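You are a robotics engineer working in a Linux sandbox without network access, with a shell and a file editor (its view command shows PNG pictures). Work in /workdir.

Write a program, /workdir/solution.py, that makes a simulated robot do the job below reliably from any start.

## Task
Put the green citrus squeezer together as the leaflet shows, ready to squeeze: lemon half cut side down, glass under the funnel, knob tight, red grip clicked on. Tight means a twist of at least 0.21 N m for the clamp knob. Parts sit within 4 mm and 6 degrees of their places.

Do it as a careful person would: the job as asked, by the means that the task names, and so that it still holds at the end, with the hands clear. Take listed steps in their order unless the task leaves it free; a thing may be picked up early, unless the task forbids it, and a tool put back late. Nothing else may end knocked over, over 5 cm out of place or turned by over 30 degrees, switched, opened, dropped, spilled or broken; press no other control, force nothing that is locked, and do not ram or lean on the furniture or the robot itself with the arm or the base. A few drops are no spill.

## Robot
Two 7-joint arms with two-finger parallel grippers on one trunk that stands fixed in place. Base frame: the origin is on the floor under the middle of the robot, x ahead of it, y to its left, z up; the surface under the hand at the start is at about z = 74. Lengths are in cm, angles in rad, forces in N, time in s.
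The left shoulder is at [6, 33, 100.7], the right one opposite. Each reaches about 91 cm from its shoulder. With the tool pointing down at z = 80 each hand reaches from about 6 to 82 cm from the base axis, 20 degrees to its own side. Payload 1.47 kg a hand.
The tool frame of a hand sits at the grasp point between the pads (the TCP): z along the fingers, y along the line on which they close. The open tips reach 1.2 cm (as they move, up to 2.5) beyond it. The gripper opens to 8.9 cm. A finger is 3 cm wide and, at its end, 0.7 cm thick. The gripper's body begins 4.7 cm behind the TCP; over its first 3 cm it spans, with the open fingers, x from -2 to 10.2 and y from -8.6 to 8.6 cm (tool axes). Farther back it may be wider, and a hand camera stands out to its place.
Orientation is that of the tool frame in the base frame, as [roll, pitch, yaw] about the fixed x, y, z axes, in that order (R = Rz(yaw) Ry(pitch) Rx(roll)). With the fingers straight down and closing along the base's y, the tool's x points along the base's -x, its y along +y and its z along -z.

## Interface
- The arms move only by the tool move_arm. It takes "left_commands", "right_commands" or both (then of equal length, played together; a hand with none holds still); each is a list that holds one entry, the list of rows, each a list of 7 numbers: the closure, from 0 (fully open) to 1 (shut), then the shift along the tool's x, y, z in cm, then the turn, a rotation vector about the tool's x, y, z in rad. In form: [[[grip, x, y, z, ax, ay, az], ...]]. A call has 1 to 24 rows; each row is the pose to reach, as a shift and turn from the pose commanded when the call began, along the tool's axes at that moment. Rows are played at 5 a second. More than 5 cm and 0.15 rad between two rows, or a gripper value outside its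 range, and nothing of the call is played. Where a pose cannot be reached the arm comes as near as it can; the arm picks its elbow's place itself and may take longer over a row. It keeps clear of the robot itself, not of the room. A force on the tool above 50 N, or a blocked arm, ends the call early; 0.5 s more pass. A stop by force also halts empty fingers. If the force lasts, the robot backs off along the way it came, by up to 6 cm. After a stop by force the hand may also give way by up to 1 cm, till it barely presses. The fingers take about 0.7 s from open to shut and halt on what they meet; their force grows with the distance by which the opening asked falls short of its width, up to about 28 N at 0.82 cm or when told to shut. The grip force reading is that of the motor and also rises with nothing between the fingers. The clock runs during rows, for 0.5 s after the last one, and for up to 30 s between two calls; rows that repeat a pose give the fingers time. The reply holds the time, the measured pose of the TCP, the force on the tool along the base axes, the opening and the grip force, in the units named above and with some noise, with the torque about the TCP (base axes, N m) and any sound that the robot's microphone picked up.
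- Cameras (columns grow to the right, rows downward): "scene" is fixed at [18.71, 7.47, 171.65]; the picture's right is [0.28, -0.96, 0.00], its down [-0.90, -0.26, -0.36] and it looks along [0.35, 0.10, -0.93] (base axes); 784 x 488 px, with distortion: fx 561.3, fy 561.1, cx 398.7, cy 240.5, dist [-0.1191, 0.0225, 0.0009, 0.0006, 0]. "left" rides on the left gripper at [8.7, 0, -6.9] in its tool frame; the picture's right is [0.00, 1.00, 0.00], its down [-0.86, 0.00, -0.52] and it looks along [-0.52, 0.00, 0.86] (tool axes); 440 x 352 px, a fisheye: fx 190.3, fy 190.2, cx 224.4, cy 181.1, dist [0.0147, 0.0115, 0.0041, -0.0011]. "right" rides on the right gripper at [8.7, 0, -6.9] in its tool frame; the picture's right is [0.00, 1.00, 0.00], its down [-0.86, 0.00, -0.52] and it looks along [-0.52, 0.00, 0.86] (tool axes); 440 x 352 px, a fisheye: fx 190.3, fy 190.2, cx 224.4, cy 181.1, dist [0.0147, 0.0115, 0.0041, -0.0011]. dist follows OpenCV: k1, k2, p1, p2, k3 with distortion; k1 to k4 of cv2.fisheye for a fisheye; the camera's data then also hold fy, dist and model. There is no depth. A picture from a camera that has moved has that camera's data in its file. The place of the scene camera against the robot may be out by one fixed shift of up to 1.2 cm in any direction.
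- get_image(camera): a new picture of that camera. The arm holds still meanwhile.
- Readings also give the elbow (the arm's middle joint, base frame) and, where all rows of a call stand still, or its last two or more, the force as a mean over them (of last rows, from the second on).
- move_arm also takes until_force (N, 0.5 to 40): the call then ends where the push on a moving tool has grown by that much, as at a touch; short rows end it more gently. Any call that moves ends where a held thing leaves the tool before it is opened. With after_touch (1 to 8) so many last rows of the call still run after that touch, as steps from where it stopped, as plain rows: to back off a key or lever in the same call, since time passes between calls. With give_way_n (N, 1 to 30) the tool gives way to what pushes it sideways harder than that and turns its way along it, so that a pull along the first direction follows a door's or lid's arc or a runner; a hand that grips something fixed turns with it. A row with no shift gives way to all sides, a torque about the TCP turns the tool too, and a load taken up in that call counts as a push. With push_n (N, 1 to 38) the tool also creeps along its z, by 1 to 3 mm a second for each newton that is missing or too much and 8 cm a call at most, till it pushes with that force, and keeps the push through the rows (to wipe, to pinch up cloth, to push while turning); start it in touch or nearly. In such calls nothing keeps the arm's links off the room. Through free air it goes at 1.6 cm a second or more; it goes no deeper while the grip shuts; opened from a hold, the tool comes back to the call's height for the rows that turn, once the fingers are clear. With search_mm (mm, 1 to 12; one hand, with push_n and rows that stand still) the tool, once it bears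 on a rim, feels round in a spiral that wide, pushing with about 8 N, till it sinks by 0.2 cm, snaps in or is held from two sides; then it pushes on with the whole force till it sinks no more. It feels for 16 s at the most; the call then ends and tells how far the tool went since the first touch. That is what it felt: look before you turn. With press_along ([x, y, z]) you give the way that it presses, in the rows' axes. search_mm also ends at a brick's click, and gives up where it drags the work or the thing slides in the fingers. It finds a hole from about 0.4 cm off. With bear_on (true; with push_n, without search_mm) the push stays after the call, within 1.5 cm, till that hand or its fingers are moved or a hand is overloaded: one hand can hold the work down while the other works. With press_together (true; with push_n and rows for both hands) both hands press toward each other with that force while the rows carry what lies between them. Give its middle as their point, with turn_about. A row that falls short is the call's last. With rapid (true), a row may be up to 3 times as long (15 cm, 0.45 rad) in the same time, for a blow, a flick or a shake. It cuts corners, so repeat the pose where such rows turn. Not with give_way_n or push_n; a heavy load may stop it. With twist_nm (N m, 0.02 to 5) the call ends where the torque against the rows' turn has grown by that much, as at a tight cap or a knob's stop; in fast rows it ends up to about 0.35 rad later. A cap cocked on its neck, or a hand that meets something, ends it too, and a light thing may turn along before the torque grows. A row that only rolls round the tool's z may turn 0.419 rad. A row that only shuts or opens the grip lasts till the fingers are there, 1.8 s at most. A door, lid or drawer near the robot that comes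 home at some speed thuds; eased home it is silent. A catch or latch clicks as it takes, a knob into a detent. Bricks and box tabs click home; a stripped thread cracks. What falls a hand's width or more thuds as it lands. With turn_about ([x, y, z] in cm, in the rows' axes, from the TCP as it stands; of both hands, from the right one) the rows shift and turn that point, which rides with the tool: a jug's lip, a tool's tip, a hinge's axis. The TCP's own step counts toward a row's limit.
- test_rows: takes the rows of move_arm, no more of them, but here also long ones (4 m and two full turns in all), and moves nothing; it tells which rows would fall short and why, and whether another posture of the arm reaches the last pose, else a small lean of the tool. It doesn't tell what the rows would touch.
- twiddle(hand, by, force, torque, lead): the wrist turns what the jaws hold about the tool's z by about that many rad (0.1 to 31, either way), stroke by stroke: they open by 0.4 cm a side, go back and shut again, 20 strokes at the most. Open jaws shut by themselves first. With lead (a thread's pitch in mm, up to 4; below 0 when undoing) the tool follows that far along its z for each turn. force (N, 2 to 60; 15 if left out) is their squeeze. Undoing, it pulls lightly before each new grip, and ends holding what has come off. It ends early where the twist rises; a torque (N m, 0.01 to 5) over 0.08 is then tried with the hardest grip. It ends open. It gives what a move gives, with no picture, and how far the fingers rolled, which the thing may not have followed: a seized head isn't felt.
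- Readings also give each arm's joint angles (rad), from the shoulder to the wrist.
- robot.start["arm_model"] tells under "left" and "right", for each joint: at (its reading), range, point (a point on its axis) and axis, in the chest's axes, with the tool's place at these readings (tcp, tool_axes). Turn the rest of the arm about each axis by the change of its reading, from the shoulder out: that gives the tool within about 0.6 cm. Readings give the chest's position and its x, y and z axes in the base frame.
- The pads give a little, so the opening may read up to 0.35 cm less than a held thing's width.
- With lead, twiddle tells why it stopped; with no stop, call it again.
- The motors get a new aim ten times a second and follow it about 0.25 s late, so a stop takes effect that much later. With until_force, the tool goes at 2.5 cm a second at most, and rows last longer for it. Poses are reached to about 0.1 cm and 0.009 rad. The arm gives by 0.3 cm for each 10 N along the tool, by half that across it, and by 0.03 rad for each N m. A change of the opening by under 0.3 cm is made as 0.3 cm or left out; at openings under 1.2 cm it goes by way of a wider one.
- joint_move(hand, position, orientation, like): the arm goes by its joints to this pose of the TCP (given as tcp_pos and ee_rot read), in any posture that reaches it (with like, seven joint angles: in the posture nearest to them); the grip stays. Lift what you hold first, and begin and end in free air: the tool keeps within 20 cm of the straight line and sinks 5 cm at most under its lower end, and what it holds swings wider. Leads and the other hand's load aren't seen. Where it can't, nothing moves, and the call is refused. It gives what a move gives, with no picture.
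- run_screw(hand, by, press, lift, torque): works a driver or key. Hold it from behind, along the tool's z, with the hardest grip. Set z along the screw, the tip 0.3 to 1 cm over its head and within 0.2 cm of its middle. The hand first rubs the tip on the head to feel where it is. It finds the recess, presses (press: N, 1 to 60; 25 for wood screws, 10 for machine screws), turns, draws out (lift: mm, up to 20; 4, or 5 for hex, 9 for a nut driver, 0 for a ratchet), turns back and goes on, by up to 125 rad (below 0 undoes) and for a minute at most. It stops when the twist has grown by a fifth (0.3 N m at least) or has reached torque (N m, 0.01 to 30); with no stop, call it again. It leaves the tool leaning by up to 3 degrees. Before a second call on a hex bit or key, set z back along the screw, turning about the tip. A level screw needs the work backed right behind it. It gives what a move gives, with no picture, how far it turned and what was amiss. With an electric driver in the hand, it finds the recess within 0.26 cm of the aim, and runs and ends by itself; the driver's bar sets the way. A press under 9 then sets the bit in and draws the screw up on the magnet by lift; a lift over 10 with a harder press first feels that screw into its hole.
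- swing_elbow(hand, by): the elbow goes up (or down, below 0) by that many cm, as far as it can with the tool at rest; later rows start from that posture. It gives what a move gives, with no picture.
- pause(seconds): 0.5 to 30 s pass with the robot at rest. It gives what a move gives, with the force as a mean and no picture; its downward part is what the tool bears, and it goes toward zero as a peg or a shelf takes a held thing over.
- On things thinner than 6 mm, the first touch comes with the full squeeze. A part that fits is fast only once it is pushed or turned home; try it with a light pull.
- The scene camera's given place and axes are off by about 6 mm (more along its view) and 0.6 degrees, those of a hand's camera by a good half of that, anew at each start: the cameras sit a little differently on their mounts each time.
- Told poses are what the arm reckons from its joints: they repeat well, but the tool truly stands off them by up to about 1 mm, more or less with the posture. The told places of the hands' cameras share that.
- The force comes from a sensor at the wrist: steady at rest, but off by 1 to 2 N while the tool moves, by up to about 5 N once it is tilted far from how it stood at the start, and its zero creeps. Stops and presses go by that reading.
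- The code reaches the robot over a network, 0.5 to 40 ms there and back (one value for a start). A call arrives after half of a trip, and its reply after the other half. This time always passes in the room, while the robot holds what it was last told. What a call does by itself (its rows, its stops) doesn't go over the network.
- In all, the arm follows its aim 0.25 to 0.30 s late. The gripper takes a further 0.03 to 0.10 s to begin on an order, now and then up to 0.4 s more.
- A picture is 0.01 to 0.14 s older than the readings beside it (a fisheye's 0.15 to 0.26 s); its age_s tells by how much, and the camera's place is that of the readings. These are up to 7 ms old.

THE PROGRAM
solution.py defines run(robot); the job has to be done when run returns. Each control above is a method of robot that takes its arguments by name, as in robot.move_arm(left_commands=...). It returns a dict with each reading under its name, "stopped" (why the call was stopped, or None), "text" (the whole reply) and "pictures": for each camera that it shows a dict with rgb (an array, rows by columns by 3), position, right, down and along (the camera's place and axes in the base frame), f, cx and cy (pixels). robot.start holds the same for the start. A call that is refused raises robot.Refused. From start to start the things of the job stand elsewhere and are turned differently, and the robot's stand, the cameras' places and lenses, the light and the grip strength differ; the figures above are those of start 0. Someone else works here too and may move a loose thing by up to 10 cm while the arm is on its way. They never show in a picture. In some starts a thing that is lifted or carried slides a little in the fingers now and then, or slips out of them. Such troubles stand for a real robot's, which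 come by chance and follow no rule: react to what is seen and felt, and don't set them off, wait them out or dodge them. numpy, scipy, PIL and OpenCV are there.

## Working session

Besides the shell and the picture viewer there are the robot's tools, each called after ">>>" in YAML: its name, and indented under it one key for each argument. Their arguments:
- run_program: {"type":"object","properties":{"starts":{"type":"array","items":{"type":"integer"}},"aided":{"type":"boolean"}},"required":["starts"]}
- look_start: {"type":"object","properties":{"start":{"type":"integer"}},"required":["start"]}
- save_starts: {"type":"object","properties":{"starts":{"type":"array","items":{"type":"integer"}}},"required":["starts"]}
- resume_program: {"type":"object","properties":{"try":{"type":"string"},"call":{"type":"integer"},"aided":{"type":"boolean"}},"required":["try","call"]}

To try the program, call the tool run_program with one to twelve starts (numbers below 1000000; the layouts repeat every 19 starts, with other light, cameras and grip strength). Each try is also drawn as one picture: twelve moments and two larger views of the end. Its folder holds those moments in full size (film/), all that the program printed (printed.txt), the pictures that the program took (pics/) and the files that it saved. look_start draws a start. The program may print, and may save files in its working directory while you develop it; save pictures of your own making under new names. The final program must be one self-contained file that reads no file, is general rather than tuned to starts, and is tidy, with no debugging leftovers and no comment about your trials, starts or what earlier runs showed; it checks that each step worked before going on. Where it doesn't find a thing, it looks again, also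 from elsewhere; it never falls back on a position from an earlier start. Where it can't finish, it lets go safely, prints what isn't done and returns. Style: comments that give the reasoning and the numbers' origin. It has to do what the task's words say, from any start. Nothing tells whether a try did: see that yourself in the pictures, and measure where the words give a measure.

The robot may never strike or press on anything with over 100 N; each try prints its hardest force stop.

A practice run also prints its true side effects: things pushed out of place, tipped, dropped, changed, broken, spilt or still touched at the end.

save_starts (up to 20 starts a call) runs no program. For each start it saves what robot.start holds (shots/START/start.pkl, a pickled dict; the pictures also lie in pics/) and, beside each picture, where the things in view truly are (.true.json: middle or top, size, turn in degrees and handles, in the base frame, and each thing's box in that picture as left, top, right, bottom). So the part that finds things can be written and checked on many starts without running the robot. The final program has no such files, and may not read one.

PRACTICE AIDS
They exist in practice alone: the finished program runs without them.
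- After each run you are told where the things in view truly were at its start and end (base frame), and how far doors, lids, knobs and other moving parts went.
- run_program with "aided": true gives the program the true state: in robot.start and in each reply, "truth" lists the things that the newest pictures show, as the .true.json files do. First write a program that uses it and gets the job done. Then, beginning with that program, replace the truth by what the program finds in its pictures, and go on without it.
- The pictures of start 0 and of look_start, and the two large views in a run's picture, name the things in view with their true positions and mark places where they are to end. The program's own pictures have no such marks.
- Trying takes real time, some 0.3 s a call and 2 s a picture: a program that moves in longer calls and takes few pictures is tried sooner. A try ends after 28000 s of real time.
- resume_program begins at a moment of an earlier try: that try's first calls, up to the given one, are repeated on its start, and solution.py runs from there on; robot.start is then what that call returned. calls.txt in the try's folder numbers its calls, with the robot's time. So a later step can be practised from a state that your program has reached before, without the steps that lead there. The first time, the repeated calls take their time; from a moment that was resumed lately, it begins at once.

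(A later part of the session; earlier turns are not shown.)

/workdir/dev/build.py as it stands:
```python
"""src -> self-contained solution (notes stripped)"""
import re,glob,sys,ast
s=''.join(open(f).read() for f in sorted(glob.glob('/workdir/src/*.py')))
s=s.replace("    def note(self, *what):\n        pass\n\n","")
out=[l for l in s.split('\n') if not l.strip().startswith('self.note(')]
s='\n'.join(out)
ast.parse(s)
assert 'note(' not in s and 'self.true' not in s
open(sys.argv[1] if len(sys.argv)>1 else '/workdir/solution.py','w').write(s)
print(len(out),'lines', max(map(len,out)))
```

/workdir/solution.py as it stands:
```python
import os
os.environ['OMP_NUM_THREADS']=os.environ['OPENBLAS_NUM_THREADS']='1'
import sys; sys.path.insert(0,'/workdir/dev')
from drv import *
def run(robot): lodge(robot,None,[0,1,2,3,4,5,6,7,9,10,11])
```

```bash
cd /workdir && cat src/90_job.py
```

```text
# ---------------------------------------------------------------- the job

PITCH = 0.125  # of the stud's thread
ENOUGH, TIGHT = 0.27, 0.33  # N m: the task's 0.21 plus the thread's own friction, and that plus the sensor's noise
KNOB_OPENING = 4.3  # half a cm clear of its corners
CUPS = ("dish", "glass", "funnel", "strainer", "lemon")  # these sit loosely, and can be taken out again
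PRESSES = pinches(0, GRIP_LENGTH, (0, 40, 55, 70))  # shut fingers on the top of the red grip
NO_SEAT = dict.fromkeys(HANDS, repeat(DETOUR))  # costs for a part that is to be put down again in any case
Way = namedtuple("Way", "cost hand grasp turn wider")  # turn leaves the part as it is; wider adds to the opening


class Slipped(Moved):
    """A part has left the fingers."""


class Job(Watcher):
    def __init__(self, robot):
        super().__init__(robot)
        self.grasp = self.first_seen = None  # how the carried part is held, and how its hand's camera saw that
        self.wary = self.strained = 0  # how many more small steps the knob gets, and how many it has resisted
        self.tight = False
        self.reseated, self.barred, self.unconfirmed = [], [], []

    # ---- taking a part

    def seat_costs(self, step, hand, holds, gap):
        room = self.room(hand, step.part, parked=True)
        stops = [step.stops(turn, hold) for hold in holds for turn in step.turns]
        costs = ease(self.arms[hand], self.rest[hand], stops, room, gap + 1).reshape(len(holds), -1)
        if step.part.kind == "knob":  # the hand should go 240 degrees round it before a joint nears its end
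            costs += [0.5 * np.maximum(16 - run_lengths(row < 1.2), 0) for row in costs]
        return costs

    def seatable(self, step):
        """For each hand and grasp, the cost of getting the part from there onto its seat."""
        grasps = GRASPS[step.part.kind]
        return {hand: self.seat_costs(step, hand, [g.at for g in grasps], grasps[0].width).min(1).clip(max=DETOUR)
                for hand in HANDS}

    def ways_to_take(self, part, at, costs, anyhow=False):
        """The ways to take the part at this pose, the easiest first; costs are those of going on to its seat.

        Anyhow, grasps also serve that were meant for a part that leans by up to 60 degrees more or less.
        """
        ways, turns = [], pick_turns(part.kind, at, anyhow)
        cupped = part.kind == "lemon" and at[2, 3] > TABLE + 8  # its low grasps would then shut on the strainer
        for hand in HANDS:
            room = self.room(hand, part, parked=True)
            for grasp, cost in zip(GRASPS[part.kind], costs[hand]):
                if grasp.up @ at[2, :3] > (0.5 if anyhow else 0.9) and cupped == (grasp in OVER_RIM):
                    stops = [pick_stops(at @ turn @ grasp.at) for turn, _ in turns]
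                    total = ease(self.arms[hand], self.rest[hand], stops, room, grasp.opening)
                    total += cost + grasp.cost + np.array([wider for _, wider in turns])
                    ways += [Way(total[i], hand, grasp, *turns[i]) for i in cheapest(total, 2)]
        return sorted(ways, key=lambda way: way.cost)

    def fetch(self, step, attempt):
        """Take the part so that it can go onto its seat; where no grasp does for both, put it down better first.

        So that a failure isn't just repeated, every third attempt goes to the other hand, and later ones skip ways.
        """
        part, costs, skip = step.part, self.seatable(step), attempt // 3 * 2
        for _ in range(4):
            ways = [] if lodged(part) else self.ways_to_take(part, part.pose, costs)
            ways = ways or self.ways_to_take(part, part.pose, NO_SEAT, anyhow=True)
            direct = [way for way in ways if way.cost < DETOUR]
            direct.sort(key=lambda way: attempt % 3 == 2 and way.hand == ways[0].hand)
            if self.pick(part, (direct[skip:] + direct[:skip])[:8] + ways[len(direct):][:8]).cost < DETOUR:
                return
            self.set_down(part, costs)
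        raise NoWay(f"the {part.kind} can't be taken so that it goes onto its seat")

    def make_room(self, part):
        """Put the nearest of the part's neighbours aside that a hand gets at; the part may then settle anew."""
        for neighbour in self.crowd(part)[1:]:
            ways = self.ways_to_take(neighbour, neighbour.pose, NO_SEAT, anyhow=lodged(neighbour))
            if ways:
                self.pick(neighbour, ways[:8])
                self.set_down(neighbour)
                return self.search([part])

    def reach_for(self, part, ways):
        """Bring a hand over the part by the first of the ways that has a path; returns that way."""
        for way in ways:
            goal = part.pose @ way.turn @ way.grasp.at
            opening = way.grasp.opening + way.wider
            self.park(other(way.hand))
            try:
                self.travel(way.hand, [backed(goal, HOVER)], lambda hover: straight(hover, goal), opening)
                return way
            except NoWay:
                continue
        raise NoWay(f"no hand gets at the {part.kind}")

    def check_part(self, part, picture):
        """Measure the part once more from just above it: someone may have moved it meanwhile."""
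        others, found = [t for t in self.things if t is not part], []
        if part.kind == "rod":
            view = TopView(picture)
            found = [likeness("rod", spun("rod", part.pose, a), [view], 1) for a in np.arange(-4, 5) * 0.025]
        else:
            for flip in [np.eye(4)] + ([end_for_end(part.kind)] if part.kind in PANS and part in self.strayed else []):
                seen = Thing(part.kind, part.pose @ flip)
                found.append((measure(on_table(seen, 0.3, 0.05), [picture], others), seen.pose @ flip))
        score, at = max(found, key=lambda f: f[0])
        self.note("hover", part.kind, score, (inv(part.pose) @ at), np.array([f[0] for f in found[:2]]))
        if part.kind != "rod" and part in self.strayed:
            seen = Thing(part.kind, at)
            if measure_afloat(seen, [picture], others) > max(1.25 * score, 0.5 * CLEARNESS[part.kind]):
                self.note("afloat", support(seen, [picture], others)[0], inv(part.pose) @ seen.pose)
                part.pose = seen.pose
                raise Stuck(f"the {part.kind} leans otherwise than it seemed")
        if score < 0.4 * CLEARNESS[part.kind]:
            raise Moved([part])
        part.pose = at
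        if part.kind == "grip" and face(part, [picture], self.things):
            raise Stuck("the grip lies the other way round")

    def check_way_up(self, part, hand, goal):
        """Feel in the middle of dish or strainer with the shut fingers: upright, it is empty down to 3 mm."""
        hover, opening = self.tool(hand), (1 - self.closure[hand]) * FULL_GAP
        lowest = apply(goal, [(x, 0, tip_reach(0)) for x in (FINGER_HALF_WIDTH, -FINGER_HALF_WIDTH)])[:, 2].min()
        over = shifted(goal, (TABLE + 2.3 - lowest) * EZ)
        self.jaws(hand, 0)
        self.line(hand, over, 1.2, rest=2)
        upright = self.feel(hand, -1.7 * EZ, 0.3) < 0.3
        self.note("felt", upright, self.tool(hand)[2, 3] - over[2, 3], self.reading(hand, "contact_force"))
        self.play(hand, [over, over] + straight(over, hover, 1.2))
        self.jaws(hand, opening)
        if upright != (part.pose[2, 2] > 0):
            part.pose = part.pose @ end_for_end(part.kind)
            raise Stuck(f"the {part.kind} lies the other way up")

    def pick(self, part, ways):
        """Take the part off its rest; returns the way that was used."""
        try:
            way = _, hand, grasp, turn, _ = self.reach_for(part, ways)
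        except NoWay:
            raise Blocked(self.crowd(part)) from None
        picture, hover = self.snap(hand), self.tool(hand)
        self.check_part(part, picture)
        self.check_loose(picture, part)
        goal = part.pose @ turn @ grasp.at
        if part.kind in PANS and part in self.strayed and part.middle[2] < TABLE + 1 and grasp.width > 5:
            self.check_way_up(part, hand, goal)
        self.line(hand, backed(goal, HOVER - 1))
        if self.feel(hand, goal[:3, 3] - self.tool(hand)[:3, 3], force=6) > 0.4:
            self.line(hand, hover, 1.2)
            raise Blocked(self.crowd(part))
        self.line(hand, goal)
        if not self.close_on(hand, part, grasp):
            gap = self.gap(hand)
            self.jaws(hand, grasp.opening)
            self.line(hand, hover, 1.2)
            self.wrong_width(part, gap)
        # The jaws have centred the part between them; across that it stayed where it was measured.
        lift = 6 if part.middle[2] > TABLE + 8 else 4  # the funnel's spout has to clear the bracket
        held = inv(self.tool(hand)) @ part.pose @ turn
        part.pose, part.carrier, self.grasp = shifted(held, -(held @ grasp.at)[1, 3] * EY), hand, grasp
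        self.stand_still(hand)
        self.first_seen = self.seen_in_hand(part, part.pose, self.snap(hand), (0.1, 0.05, 0.1, 0.01, 0.02, 0.01))
        self.carry(hand, lift * EZ)
        self.check_hold(part, self.snap(hand))
        return way

    def close_on(self, hand, part, grasp):
        """Shut the jaws on the part; returns whether they then hold something of its width."""
        if part.kind == "lemon":
            self.close_gently(hand, grasp.width)
        else:
            self.jaws(hand, 0)
        self.note("closed", part.kind, self.gap(hand), self.reading(hand, "gripper_force"))
        tolerance = 0.17 if part.kind == "dish" and grasp.width > 5 else 0.3  # the strainer is 0.3 cm wider
        return abs(self.gap(hand) - grasp.width) < tolerance and self.reading(hand, "gripper_force") > 2

    def close_gently(self, hand, width):
        """Close on the lemon by the jaws' least step, each worth 7 N: it is soft, and a full grip may shoot it out."""
        for step in range(5):
            self.jaws(hand, width + 0.29 - 0.32 * step)
            self.stand_still(hand)
            if self.reading(hand, "gripper_force") > 8:
                break

    def wrong_width(self, part, gap):
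        """The jaws tell what pictures may confuse: the rod's two ends, and dish from strainer."""
        twin = next((t for t in self.things if t.kind == "strainer" and t not in self.fitted), None)
        if part.kind == "rod" and 1.3 < gap < 1.9:
            part.pose = spun("rod", part.pose, np.pi)
        elif part.kind == "dish" and twin and abs(gap - GRASPS["strainer"][0].width) < 0.12:
            part.pose, twin.pose = twin.pose, part.pose
        else:
            raise Moved([part])
        raise Stuck(f"the {part.kind} isn't as it looked")

    # ---- holding it

    def seen_in_hand(self, part, near, picture, doubt):
        """The part as the hand's own camera sees it; the doubt's z is down the pads and its y is their axis."""
        ghost, up = Thing(part.kind, near, part.carrier), picture.tools[part.carrier][2]
        pivot = pose((0, 0, 1.5), EY * np.arctan2(-up[0], -up[2]))
        measure(Unknown(ghost, doubt, pivot), [picture], [t for t in self.things if t is not part])
        return ghost

    def check_hold(self, part, picture):
        """Follow a part that has slid or swung between the pads.

        One camera misjudges a part a little, but always alike, so only the change since it was taken counts;
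        and only where the old outline has lost its edges, as a slide of 2 mm makes it.
        """
        seen = self.seen_in_hand(part, self.first_seen.pose, picture, (0.03, 0.01, 0.35, 0.003, 0.06, 0.003))
        others = [t for t in self.things if t is not part]
        before, now = (np.prod(support(ghost, [picture], others)) for ghost in (self.first_seen, seen))
        self.note("hold", before, now, seen.pose @ inv(self.first_seen.pose), seen.middle - self.first_seen.middle)
        if before < 0.6 * now:
            self.note("SLID")
            part.pose, self.first_seen = seen.pose @ inv(self.first_seen.pose) @ part.pose, seen

    def play(self, hand, poses, opening=None, **options):
        """Every move also checks that the hand still has its part."""
        stopped, part = super().play(hand, poses, opening, **options), self.load(hand)
        if part and (self.gap(hand) < max(self.grasp.width - 0.55, 0.3) or self.reading(hand, "gripper_force") < 0.5):
            self.let_go(hand)
            raise Slipped([part])
        return stopped

    def carry(self, hand, way):
        self.line(hand, shifted(self.tool(hand), way), 1.2, rest=2)

    def let_go(self, hand):
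        part = self.load(hand)
        part.pose, part.carrier = self.tool(hand) @ part.pose, None
        self.jaws(hand, self.grasp.width + 1.2)

    def back_off(self, hand):
        self.line(hand, backed(self.tool(hand), RETREAT), 1.2, rest=2)

    def free_places(self, part):
        """Places on the table with room for the part and the fingers, those in easy reach and close by first."""
        radius, here = part.shape.ball[1], self.tool(part.carrier)[:3, 3]
        points = GRID[::8, ::8][grown(self.top, -radius - 1)[::8, ::8]]
        skin = np.vstack([apply(t.pose, t.shape.skin)[:, :2] for t in self.things if t is not part])
        clear = np.minimum(cKDTree(skin).query(points[:, :2])[0] - radius, 7)
        cost = 0.1 * np.linalg.norm(points - here, axis=1) + 0.2 * np.abs(points[:, 0] - 52) - clear
        places = []
        for i in np.argsort(cost):
            if clear[i] > 2 and len(places) < 8 and all(np.linalg.norm(points[i] - p) > 5 for p in places):
                places.append(points[i])
        return places

    def places_to_put(self, part, costs):
        """Costs, tool poses and the part's poses afterwards; the costs include taking it again, if those are given."""
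        hand, places, found = part.carrier, self.free_places(part), []
        room = self.room(hand, parked=True)
        for put, lies in puttings(part.kind):
            centred = pose(-apply(lies, part.shape.ball[0]) * (1, 1, 0))
            frames = [yawed(k * np.pi / 6, place) @ centred for place in places for k in range(12)]
            tools = [frame @ put @ inv(part.pose) for frame in frames]
            cost = ease(self.arms[hand], self.rest[hand], list(map(pick_stops, tools)), room, self.grasp.opening)
            cost += 0.02 * np.arange(len(frames)) + 3 * (put - lies)[2, 3]
            for i in cheapest(cost, 30):
                ways = self.ways_to_take(part, frames[i] @ lies, costs) if costs else []
                again = ways[0].cost if ways else 3 * DETOUR * bool(costs)
                found.append((cost[i] + again, tools[i], frames[i] @ lies))
                if sum(total < DETOUR for total, _, _ in found) > 2:
                    return found
        return found

    def set_down(self, part, costs=None):
        """Put the carried part on the table: where it is easiest to take for its seat, if those costs are given."""
        hand, places = part.carrier, sorted(self.places_to_put(part, costs), key=lambda place: place[0])[:4]
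< truncated lines 273-339 >
...else 0.05):
                return True
            way = 0.05 * axis - 0.1 * unit(np.cross(EZ, self.torque(hand, foot) - idle)) if bears else -0.13 * axis
        return False

    # ---- the knob

    def twist(self, hand):
        """The torque against tightening, about the stud."""
        return self.torque(hand, self.stand.pose[:3, 3])[2]

    def arc(self, hand, middle, angle):
        """Poses that take the tool round the upright through middle; above 0 is clockwise, down the thread."""
        count, tool = max(1, int(np.ceil(abs(angle) / 0.135))), self.tool(hand)
        return [shifted(turned_about(tool, middle, -EZ * a), -EZ * PITCH * max(a, 0) / (2 * np.pi))
                for a in np.arange(1, count + 1) * angle / count]

    def free_arc(self, hand, knob, middle, direction):
        """How far the tool can go round that way before a joint ends or the hand meets the head."""
        arc = self.arc(hand, middle, direction * 4.05)
        arm, room, Q, free = self.arms[hand], self.room(hand, knob), self.joints(hand)[None], 0.0
        for at in arc:
            Q, error = arm.track(Q, at[None], 4)
            if error[0] > 0.08 or arm.room(Q)[0] < 0.1 or room.clearance(*arm.balls(Q, KNOB_OPENING))[0] < 0.05:
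                break
            free += 4.05 / len(arc)
        return free

    def stroke(self, hand, knob):
        """Take the knob and turn it as far as the wrist goes; returns the angle, and whether the knob seems tight.

        The hand bears down with 3 to 6 N, which starts the thread and keeps the stand from rocking and turning along.
        The stop by twist overshoots and turns back, so it only serves to tell that the knob has come down: from there
        it goes by 0.08 rad (0.07 N m) at a time, and the twist is read at rest.
        """
        idle, unloaded, middle = self.twist(hand), self.reading(hand, "contact_force")[2], knob.pose[:3, 3]
        self.jaws(hand, 0)
        start, room, turned = self.tool(hand), self.free_arc(hand, knob, middle, 1), 0.0
        for _ in range(80):
            if room - turned < 0.1:
                break
            light = self.reading(hand, "contact_force")[2] - unloaded < 4 and self.tool(hand)[2, 3] > start[2, 3] - 0.2
            angle = 0.08 if self.wary else room - turned
            rows = [shifted(at, -0.1 * light * EZ) for at in self.arc(hand, middle, angle)]
            if self.wary:
                self.play(hand, rows)
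            elif self.play(hand, rows, twist_nm=0.12):
                self.wary = 8
            self.stand_still(hand)
            turned, twist = wrap(-yaw_of(self.tool(hand) @ inv(start)) - room / 2) + room / 2, self.twist(hand) - idle
            self.wary, self.strained = 8 if twist > 0.1 else max(self.wary - 1, 0), self.strained + (twist > ENOUGH)
            self.note("   twist", turned, twist, self.gap(hand), self.wary, self.reading(hand, "contact_force"))
            if twist > TIGHT or (twist > ENOUGH and self.strained > 4):
                return turned, True
        return turned, False

    def swing_back(self, hand, knob):
        """Take the open jaws back by whole flats, and centre them on the knob as the views from both ends show it.

        The stand creeps by a mm or so with each stroke; a hand that kept its old circle would rock it ever more.
        """
        pictures = [self.snap(hand)]
        back = np.floor(self.free_arc(hand, knob, knob.pose[:3, 3], -1) / (np.pi / 4)) * np.pi / 4
        if back:
            rows = self.arc(hand, knob.pose[:3, 3], -back)
            self.play(hand, rows + rows[-1:] * 2)
            pictures.append(self.snap(hand))
        seen = Thing("knob", yawed(yaw_of(self.tool(hand) @ inv(self.grasp.at)), knob.pose[:3, 3]))
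        doubt = Unknown(seen, (0.15, 0.15, 0.07, 0, 0, 0.08))
        score = measure(doubt, pictures, [t for t in self.things if t is not knob])
        self.note("knob", back, score, doubt.x[[0, 1, 2, 5]], seen.pose[2, 3] - TABLE - SHOULDER, self.reading(hand, "contact_force"), self.true(seen))
        if score < 0.3:
            raise Moved([self.stand])
        self.move_stand(shifted(self.stand.pose, doubt.x[:3] * (1, 1, 0)))
        knob.pose, self.jolted = seen.pose, True
        self.line(hand, knob.pose @ self.grasp.at, rest=2)

    def screw(self, hand, knob):
        """Turn the knob down in strokes; the stud has about six turns of thread, so ten are too many."""
        self.wary = self.strained = turned = 0
        self.stand_still(hand)
        while turned < 63 and not self.tight:
            self.swing_back(hand, knob)
            angle, tight = self.stroke(hand, knob)
            twist, turned = self.twist(hand), turned + (angle if angle > 0.3 else 10)  # it mustn't go on for ever
            self.jaws(hand, KNOB_OPENING)
            self.stand_still(hand)
            lowest = self.stand.pose[2, 3] + SHOULDER - 0.05
            knob.pose[2, 3] = max(knob.pose[2, 3] - PITCH * angle / (2 * np.pi), lowest)
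            self.note("   opened", turned, twist - self.twist(hand))
            # It is the knob that resists if the twist goes with the grip, and it is tight only when it is down.
            down = knob.pose[2, 3] < TABLE + SHOULDER + 0.35
            self.tight = tight and down and twist - self.twist(hand) > ENOUGH - 0.03

    def tighten(self, attempt):
        """The first attempt finds the fingers still round the knob."""
        knob = self.fitted[-1]
        hand = min(HANDS, key=lambda h: np.linalg.norm(self.tool(h)[:3, 3] - knob.middle))
        if attempt:
            self.search_stand()
            costs = self.seatable(Step(knob, self.stand, pose(SHOULDER * EZ)))
            _, hand, self.grasp, turn, _ = self.reach_for(knob, self.ways_to_take(knob, knob.pose, costs)[:8])
            self.feel(hand, (knob.pose @ turn @ self.grasp.at)[:3, 3] - self.tool(hand)[:3, 3])
        try:
            self.screw(hand, knob)
        finally:
            self.jaws(hand, KNOB_OPENING)
            self.back_off(hand)
        if not self.tight:
            raise Stuck("the knob doesn't get tight")

    # ---- the red grip

    def click(self, grip):
        """Press the red grip home with the shut fingers, 2 mm (under 7 N) at a time, until it is heard to snap."""
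        axis = grip.pose[:3, 2]
        for hand in sorted(HANDS, key=lambda h: np.linalg.norm(self.tool(h)[:3, 3] - grip.middle)):
            poses = [shifted(grip.pose @ turn @ press.at, 2 * axis) for press in PRESSES for turn in ROUND]
            cost = ease(self.arms[hand], self.rest[hand], [[at, shifted(at, -2.5 * axis)] for at in poses],
                        self.room(hand, grip, parked=True), 0)
            cost += 0.5 * np.array([np.linalg.norm(rotvec((inv(self.tool(hand)) @ at)[:3, :3])) for at in poses])
            goals = [poses[i] for i in cheapest(cost, 4)]
            if goals:
                break
        self.park(other(hand))
        self.travel(hand, goals, opening=0)
        idle = self.reading(hand, "contact_force")
        self.feel(hand, -3.5 * axis, force=3)
        for _ in range(30):
            push = (self.reading(hand, "contact_force") - idle) @ axis
            self.note("press", push, inv(grip.pose) @ self.tool(hand), self.sounds)
            if self.clicked or push > 42:
                break
            self.line(hand, shifted(self.tool(hand), -0.2 * axis), rest=1)
        self.line(hand, shifted(self.tool(hand), 3 * axis), 1)
        if not self.clicked:
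            raise Stuck("the grip hasn't clicked")

    @property
    def clicked(self):
        return any("snap" in sound or "click" in sound for sound in self.sounds)

    # ---- checking it

    def seen_on_seat(self, part, pictures):
        """The fitted part as the pictures have it, their support for that, and its shift and lean from its place."""
        seen, sunk = Thing(part.kind, part.pose), part.kind in ("dish", "funnel", "strainer")
        lean = 0.07 if sunk else 0.01  # only these can jam askew
        doubt = Unknown(seen, (0.25, 0.25, 0.12, lean, lean, 0.04))
        score = measure(doubt, pictures, [t for t in self.things if t is not part])
        strict = 1.4 if part.kind in ("glass", "lemon") else 1.0  # these have 5 mm of play, and nothing centres them
        shift, lean = np.linalg.norm(doubt.x[:3] * (strict, strict, 1)), angle_between(seen.pose[:3, 2], EZ) * sunk
        self.note("seated", len(pictures), score, doubt.x[:3], np.degrees(lean))
        return seen, score, shift, lean

    def check_seated(self, part, pictures):
        """Look at the part on its seat: in the pictures at hand, and from two sides more where they leave a doubt."""
        _, score, shift, lean = self.seen_on_seat(part, pictures)
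        if score > 0.42 and shift < 0.3 and lean < 0.075 and part.kind not in ("strainer", "lemon"):
            return
        seen, score, shift, lean = self.seen_on_seat(part, pictures + self.inspect(part))
        if score < 0.4 * CLEARNESS[part.kind]:
            self.fitted.remove(part)
            if self.search([part]) or not pictures:
                raise Stuck(f"the {part.kind} has fallen off")
            self.fitted.append(part)  # it is nowhere else, and the hand felt it go home
            self.things.append(part)
        elif part.kind not in CUPS or (shift < 0.36 and lean < 0.09):
            return  # the limits are 4 mm and 6 degrees; the bracket itself droops by 2
        elif self.reseated.count(part) < 2:
            self.fitted.remove(part)
            self.reseated.append(part)
            part.pose = seen.pose
            raise Stuck(f"the {part.kind} sits askew")
        self.unconfirmed.append(part.kind)

    def measure_host(self, host):
        """Funnel, head and rod have play in their seats: measure them as they have come to sit."""
        sigma = dict(funnel=(0.15, 0.15, 0.1, 0.025, 0.025, 0), head=(0.1, 0.1, 0.05, 0.01, 0.01, 0.06),
                     rod=(0.1, 0.1, 0.1, 0.04, 0.04, 0.3))[host.kind]
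        seen, pictures = Thing(host.kind, host.pose), self.inspect(host)
        score = measure(Unknown(seen, sigma, host.pose.copy()), pictures, [t for t in self.things if t is not host])
        self.note("host", host.kind, len(pictures), score, inv(host.pose) @ seen.pose)
        if pictures and score < 0.3:
            self.search_stand()
        elif pictures:
            host.pose = seen.pose

    # ---- step by step

    def next_step(self):
        """The leaflet's next step, with the part of its kind that is in hand or else nearest to the stand."""
        kind, host, place = STEPS[len(self.fitted)]
        if not any(t.kind == kind for t in self.loose):
            if self.vain_searches > 3 or not self.search([Thing(kind, self.stand.pose)]):
                raise Stuck(f"the {kind} is nowhere to be seen")
        part = min((t for t in self.loose if t.kind == kind),
                   key=lambda t: (t.carrier is None, np.linalg.norm(t.middle - self.stand.middle)))
        return Step(part, next(t for t in [self.stand] + self.fitted if t.kind == host), place)

    def mount(self, step, attempt):
        part = step.part
        if self.jolted:
            self.search_stand()
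        if part.carrier is None:
            if step.host is not self.stand:
                self.measure_host(step.host)
            self.fetch(step, attempt)
        hand, self.sounds = part.carrier, []
        turn = self.insert(step)
        self.let_go(hand)
        self.fitted.append(part)
        if part.kind != "knob":
            part.pose = step.seat @ turn
            self.back_off(hand)
            self.check_seated(part, [self.snap(hand)])

    def recover(self, trouble):
        """Make the state known again before a step is tried anew."""
        if isinstance(trouble, Slipped) or (isinstance(trouble, Moved) and trouble.things[0] in self.reseated):
            step = self.next_step()
            if np.linalg.norm((step.part.pose - step.seat)[:2, 3]) < 2 and step.part.kind != "knob":
                step.part.pose = step.seat  # it may well have fallen into place, or never have left it
                self.fitted.append(step.part)
                return self.check_seated(step.part, [])
        if isinstance(trouble, Moved):
            self.search(trouble.things)
            if isinstance(trouble, Blocked):
                self.see_clutter([*self.closer_views([trouble.things[0].middle], 30), *self.overviews()])
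                self.barred.append(trouble.things[0])
                if self.barred.count(trouble.things[0]) > 1:
                    self.make_room(trouble.things[0])
        elif not isinstance(trouble, Nudged):
            for part in [t for t in self.loose if t.carrier]:
                self.set_down(part, self.seatable(self.next_step()))

    def insist(self, action, attempts=10):
        """Try an action, given the attempt's number, until it works."""
        trouble = None
        for attempt in range(attempts):
            try:
                if trouble:
                    self.recover(trouble)
                return action(attempt)
            except Stuck as error:
                trouble = error
                self.note("TROUBLE", str(error), self.reply["stopped"], self.sounds)
        raise trouble

    def advance(self):
        done = len(self.fitted)
        self.insist(lambda attempt: len(self.fitted) > done or self.mount(self.next_step(), attempt))
        if self.fitted[-1].kind == "knob":
            self.insist(self.tighten, 3)
        elif self.fitted[-1].kind == "grip":
            self.insist(lambda _: self.clicked or self.click(self.fitted[-1]), 3)

    def assemble(self):
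        self.survey()
        while len(self.fitted) < len(STEPS):
            self.advance()

    def withdraw(self):
        """Put down what a hand still holds, and take both hands away."""
        for hand in sorted(HANDS, key=lambda h: self.tool(h)[2, 3]):
            try:
                if self.load(hand):
                    self.set_down(self.load(hand))
                self.park(hand)
            except Stuck:
                if self.load(hand):
                    self.feel(hand, (TABLE - self.tool(hand)[2, 3]) * EZ)
                    self.let_go(hand)
                self.rise()

    def undone(self):
        left = [f"{kind} not fitted" for kind, _, _ in STEPS[len(self.fitted):]]
        left += ["knob not tight"] * (not self.tight) + ["grip not clicked on"] * (len(left) > 0 or not self.clicked)
        return left + [f"{kind} not seen to sit right" for kind in self.unconfirmed]


def run(robot):
    job = Job(robot)
    for stage in (job.assemble, job.withdraw):
        try:
            stage()
        except Exception as trouble:  # whatever went wrong, the hands still have to let go and leave
            print(f"Stopped: {trouble}.")
    print("Not done: " + ", ".join(job.undone()) if job.undone() else "The squeezer is ready.")
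```

```bash
cd /workdir && export OMP_NUM_THREADS=1 OPENBLAS_NUM_THREADS=1 && python3 dev/build.py && python3 dev/lint.py solution.py && python3 -c "import solution" && cp solution.py dev/safe5.py && wc solution.py && sed -n 268,342p src/90_job.py
```

```text
2736 lines 120
attrs set()
  2735  18127 139842 solution.py
        return found

    def set_down(self, part, costs=None):
        """Put the carried part on the table: where it is easiest to take for its seat, if those costs are given."""
        hand, places = part.carrier, sorted(self.places_to_put(part, costs), key=lambda place: place[0])[:4]
        goals = [shifted(tool, 2.5 * EZ) for _, tool, _ in places]
        goal = self.travel(hand, goals, lambda over: in_and_out(over, -2.5 * EZ))
        self.feel(hand, -4.5 * EZ, 1.7)
        self.let_go(hand)
        self.back_off(hand)
        part.pose = next(lies for over, (_, _, lies) in zip(goals, places) if over is goal)

    # ---- fitting it

    def insert(self, step):
        """Carry the part over its seat, look at both, and feel it down; returns how it is turned on the seat."""
        part, hand = step.part, step.part.carrier
        cost = self.seat_costs(step, hand, [inv(part.pose)], self.grasp.width)[0]
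        turns = [step.turns[i] for i in cheapest(cost, 3)]
        goals = [step.tool_at(step.lead + 1.5, turn, inv(part.pose)) for turn in turns]
        down = (step.short + 0.3 - step.lead - 1.5) * step.seat[:3, 2]
        goal = self.travel(hand, goals, lambda over: in_and_out(over, down))
        turn = next(turn for turn, over in zip(turns, goals) if over is goal)
        picture = self.snap(hand)
        self.check_hold(part, picture)
        self.check_stand(picture)
        self.settle(hand, step.tool_at(step.lead + 0.6, turn, inv(part.pose)))
        if not (self.ease_in if part.kind in PANS else self.lower)(step, hand):
            self.carry(hand, (step.lead + 1.5 - self.height(step)) * step.seat[:3, 2])
            raise Stuck(f"the {part.kind} doesn't go home")
        return turn

    def height(self, step):
        """How far the carried part is above its seat."""
        return (inv(step.seat) @ self.tool(step.part.carrier) @ step.part.pose)[2, 3]

    def lower(self, step, hand):
        """Feel the part down to its seat; where it bears on a rim or binds before that, feel round and push."""
        axis, past = step.seat[:3, 2], 0.0 if step.part.kind == "lemon" else 0.45
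        for attempt in range(6):
            before = self.height(step)
            if attempt:
                self.jolted = True
                along = -self.tool(hand)[:3, :3].T @ axis
                self.play(hand, [self.tool(hand)], push_n=6, search_mm=4, press_along=along.tolist())
                self.note("searched", inv(step.seat) @ self.tool(hand) @ step.part.pose, self.reply["text"][:0])
            if self.height(step) > step.short + 0.3:
                self.feel(hand, (step.short - past - self.height(step)) * axis, past + 0.3)
            self.note("lowered", self.height(step), self.reading(hand, "contact_force"))
            if self.height(step) < step.short + 0.35 or (attempt > 1 and self.height(step) > before - 0.5):
                break
        return self.height(step) < step.short + 0.35

    def torque(self, hand, about):
        """The torque on the tool about a point, in N m."""
        lever = (self.tool(hand)[:3, 3] - about) / 100
        return self.reading(hand, "moment") + np.cross(lever, self.reading(hand, "contact_force"))

    def ease_in(self, step, hand):
        """Dish and strainer have 1 to 2 mm of play, and swing between the pads when one side bears on the seat's rim.

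        So they go down by about 1 mm at a time, and where they bear, the torque tells which way to shift them.
        """
        self.stand_still(hand)
        foot, axis = step.seat[:3, 3] + step.lead * EZ, step.seat[:3, 2]
        idle, unloaded = self.torque(hand, foot), self.reading(hand, "contact_force")[2]
        way = (step.lead - self.height(step)) * axis
        for _ in range(24):
            self.line(hand, shifted(self.tool(hand), way), rest=2)
            bears = self.reading(hand, "contact_force")[2] - unloaded > 1.0
            self.note("eased", inv(step.seat) @ self.tool(hand) @ step.part.pose, self.reading(hand, "contact_force")[2] - unloaded, self.torque(hand, foot) - idle)
            if self.height(step) < (0.25 if bears else 0.05):
                return True
            way = 0.05 * axis - 0.1 * unit(np.cross(EZ, self.torque(hand, foot) - idle)) if bears else -0.13 * axis
        return False
```

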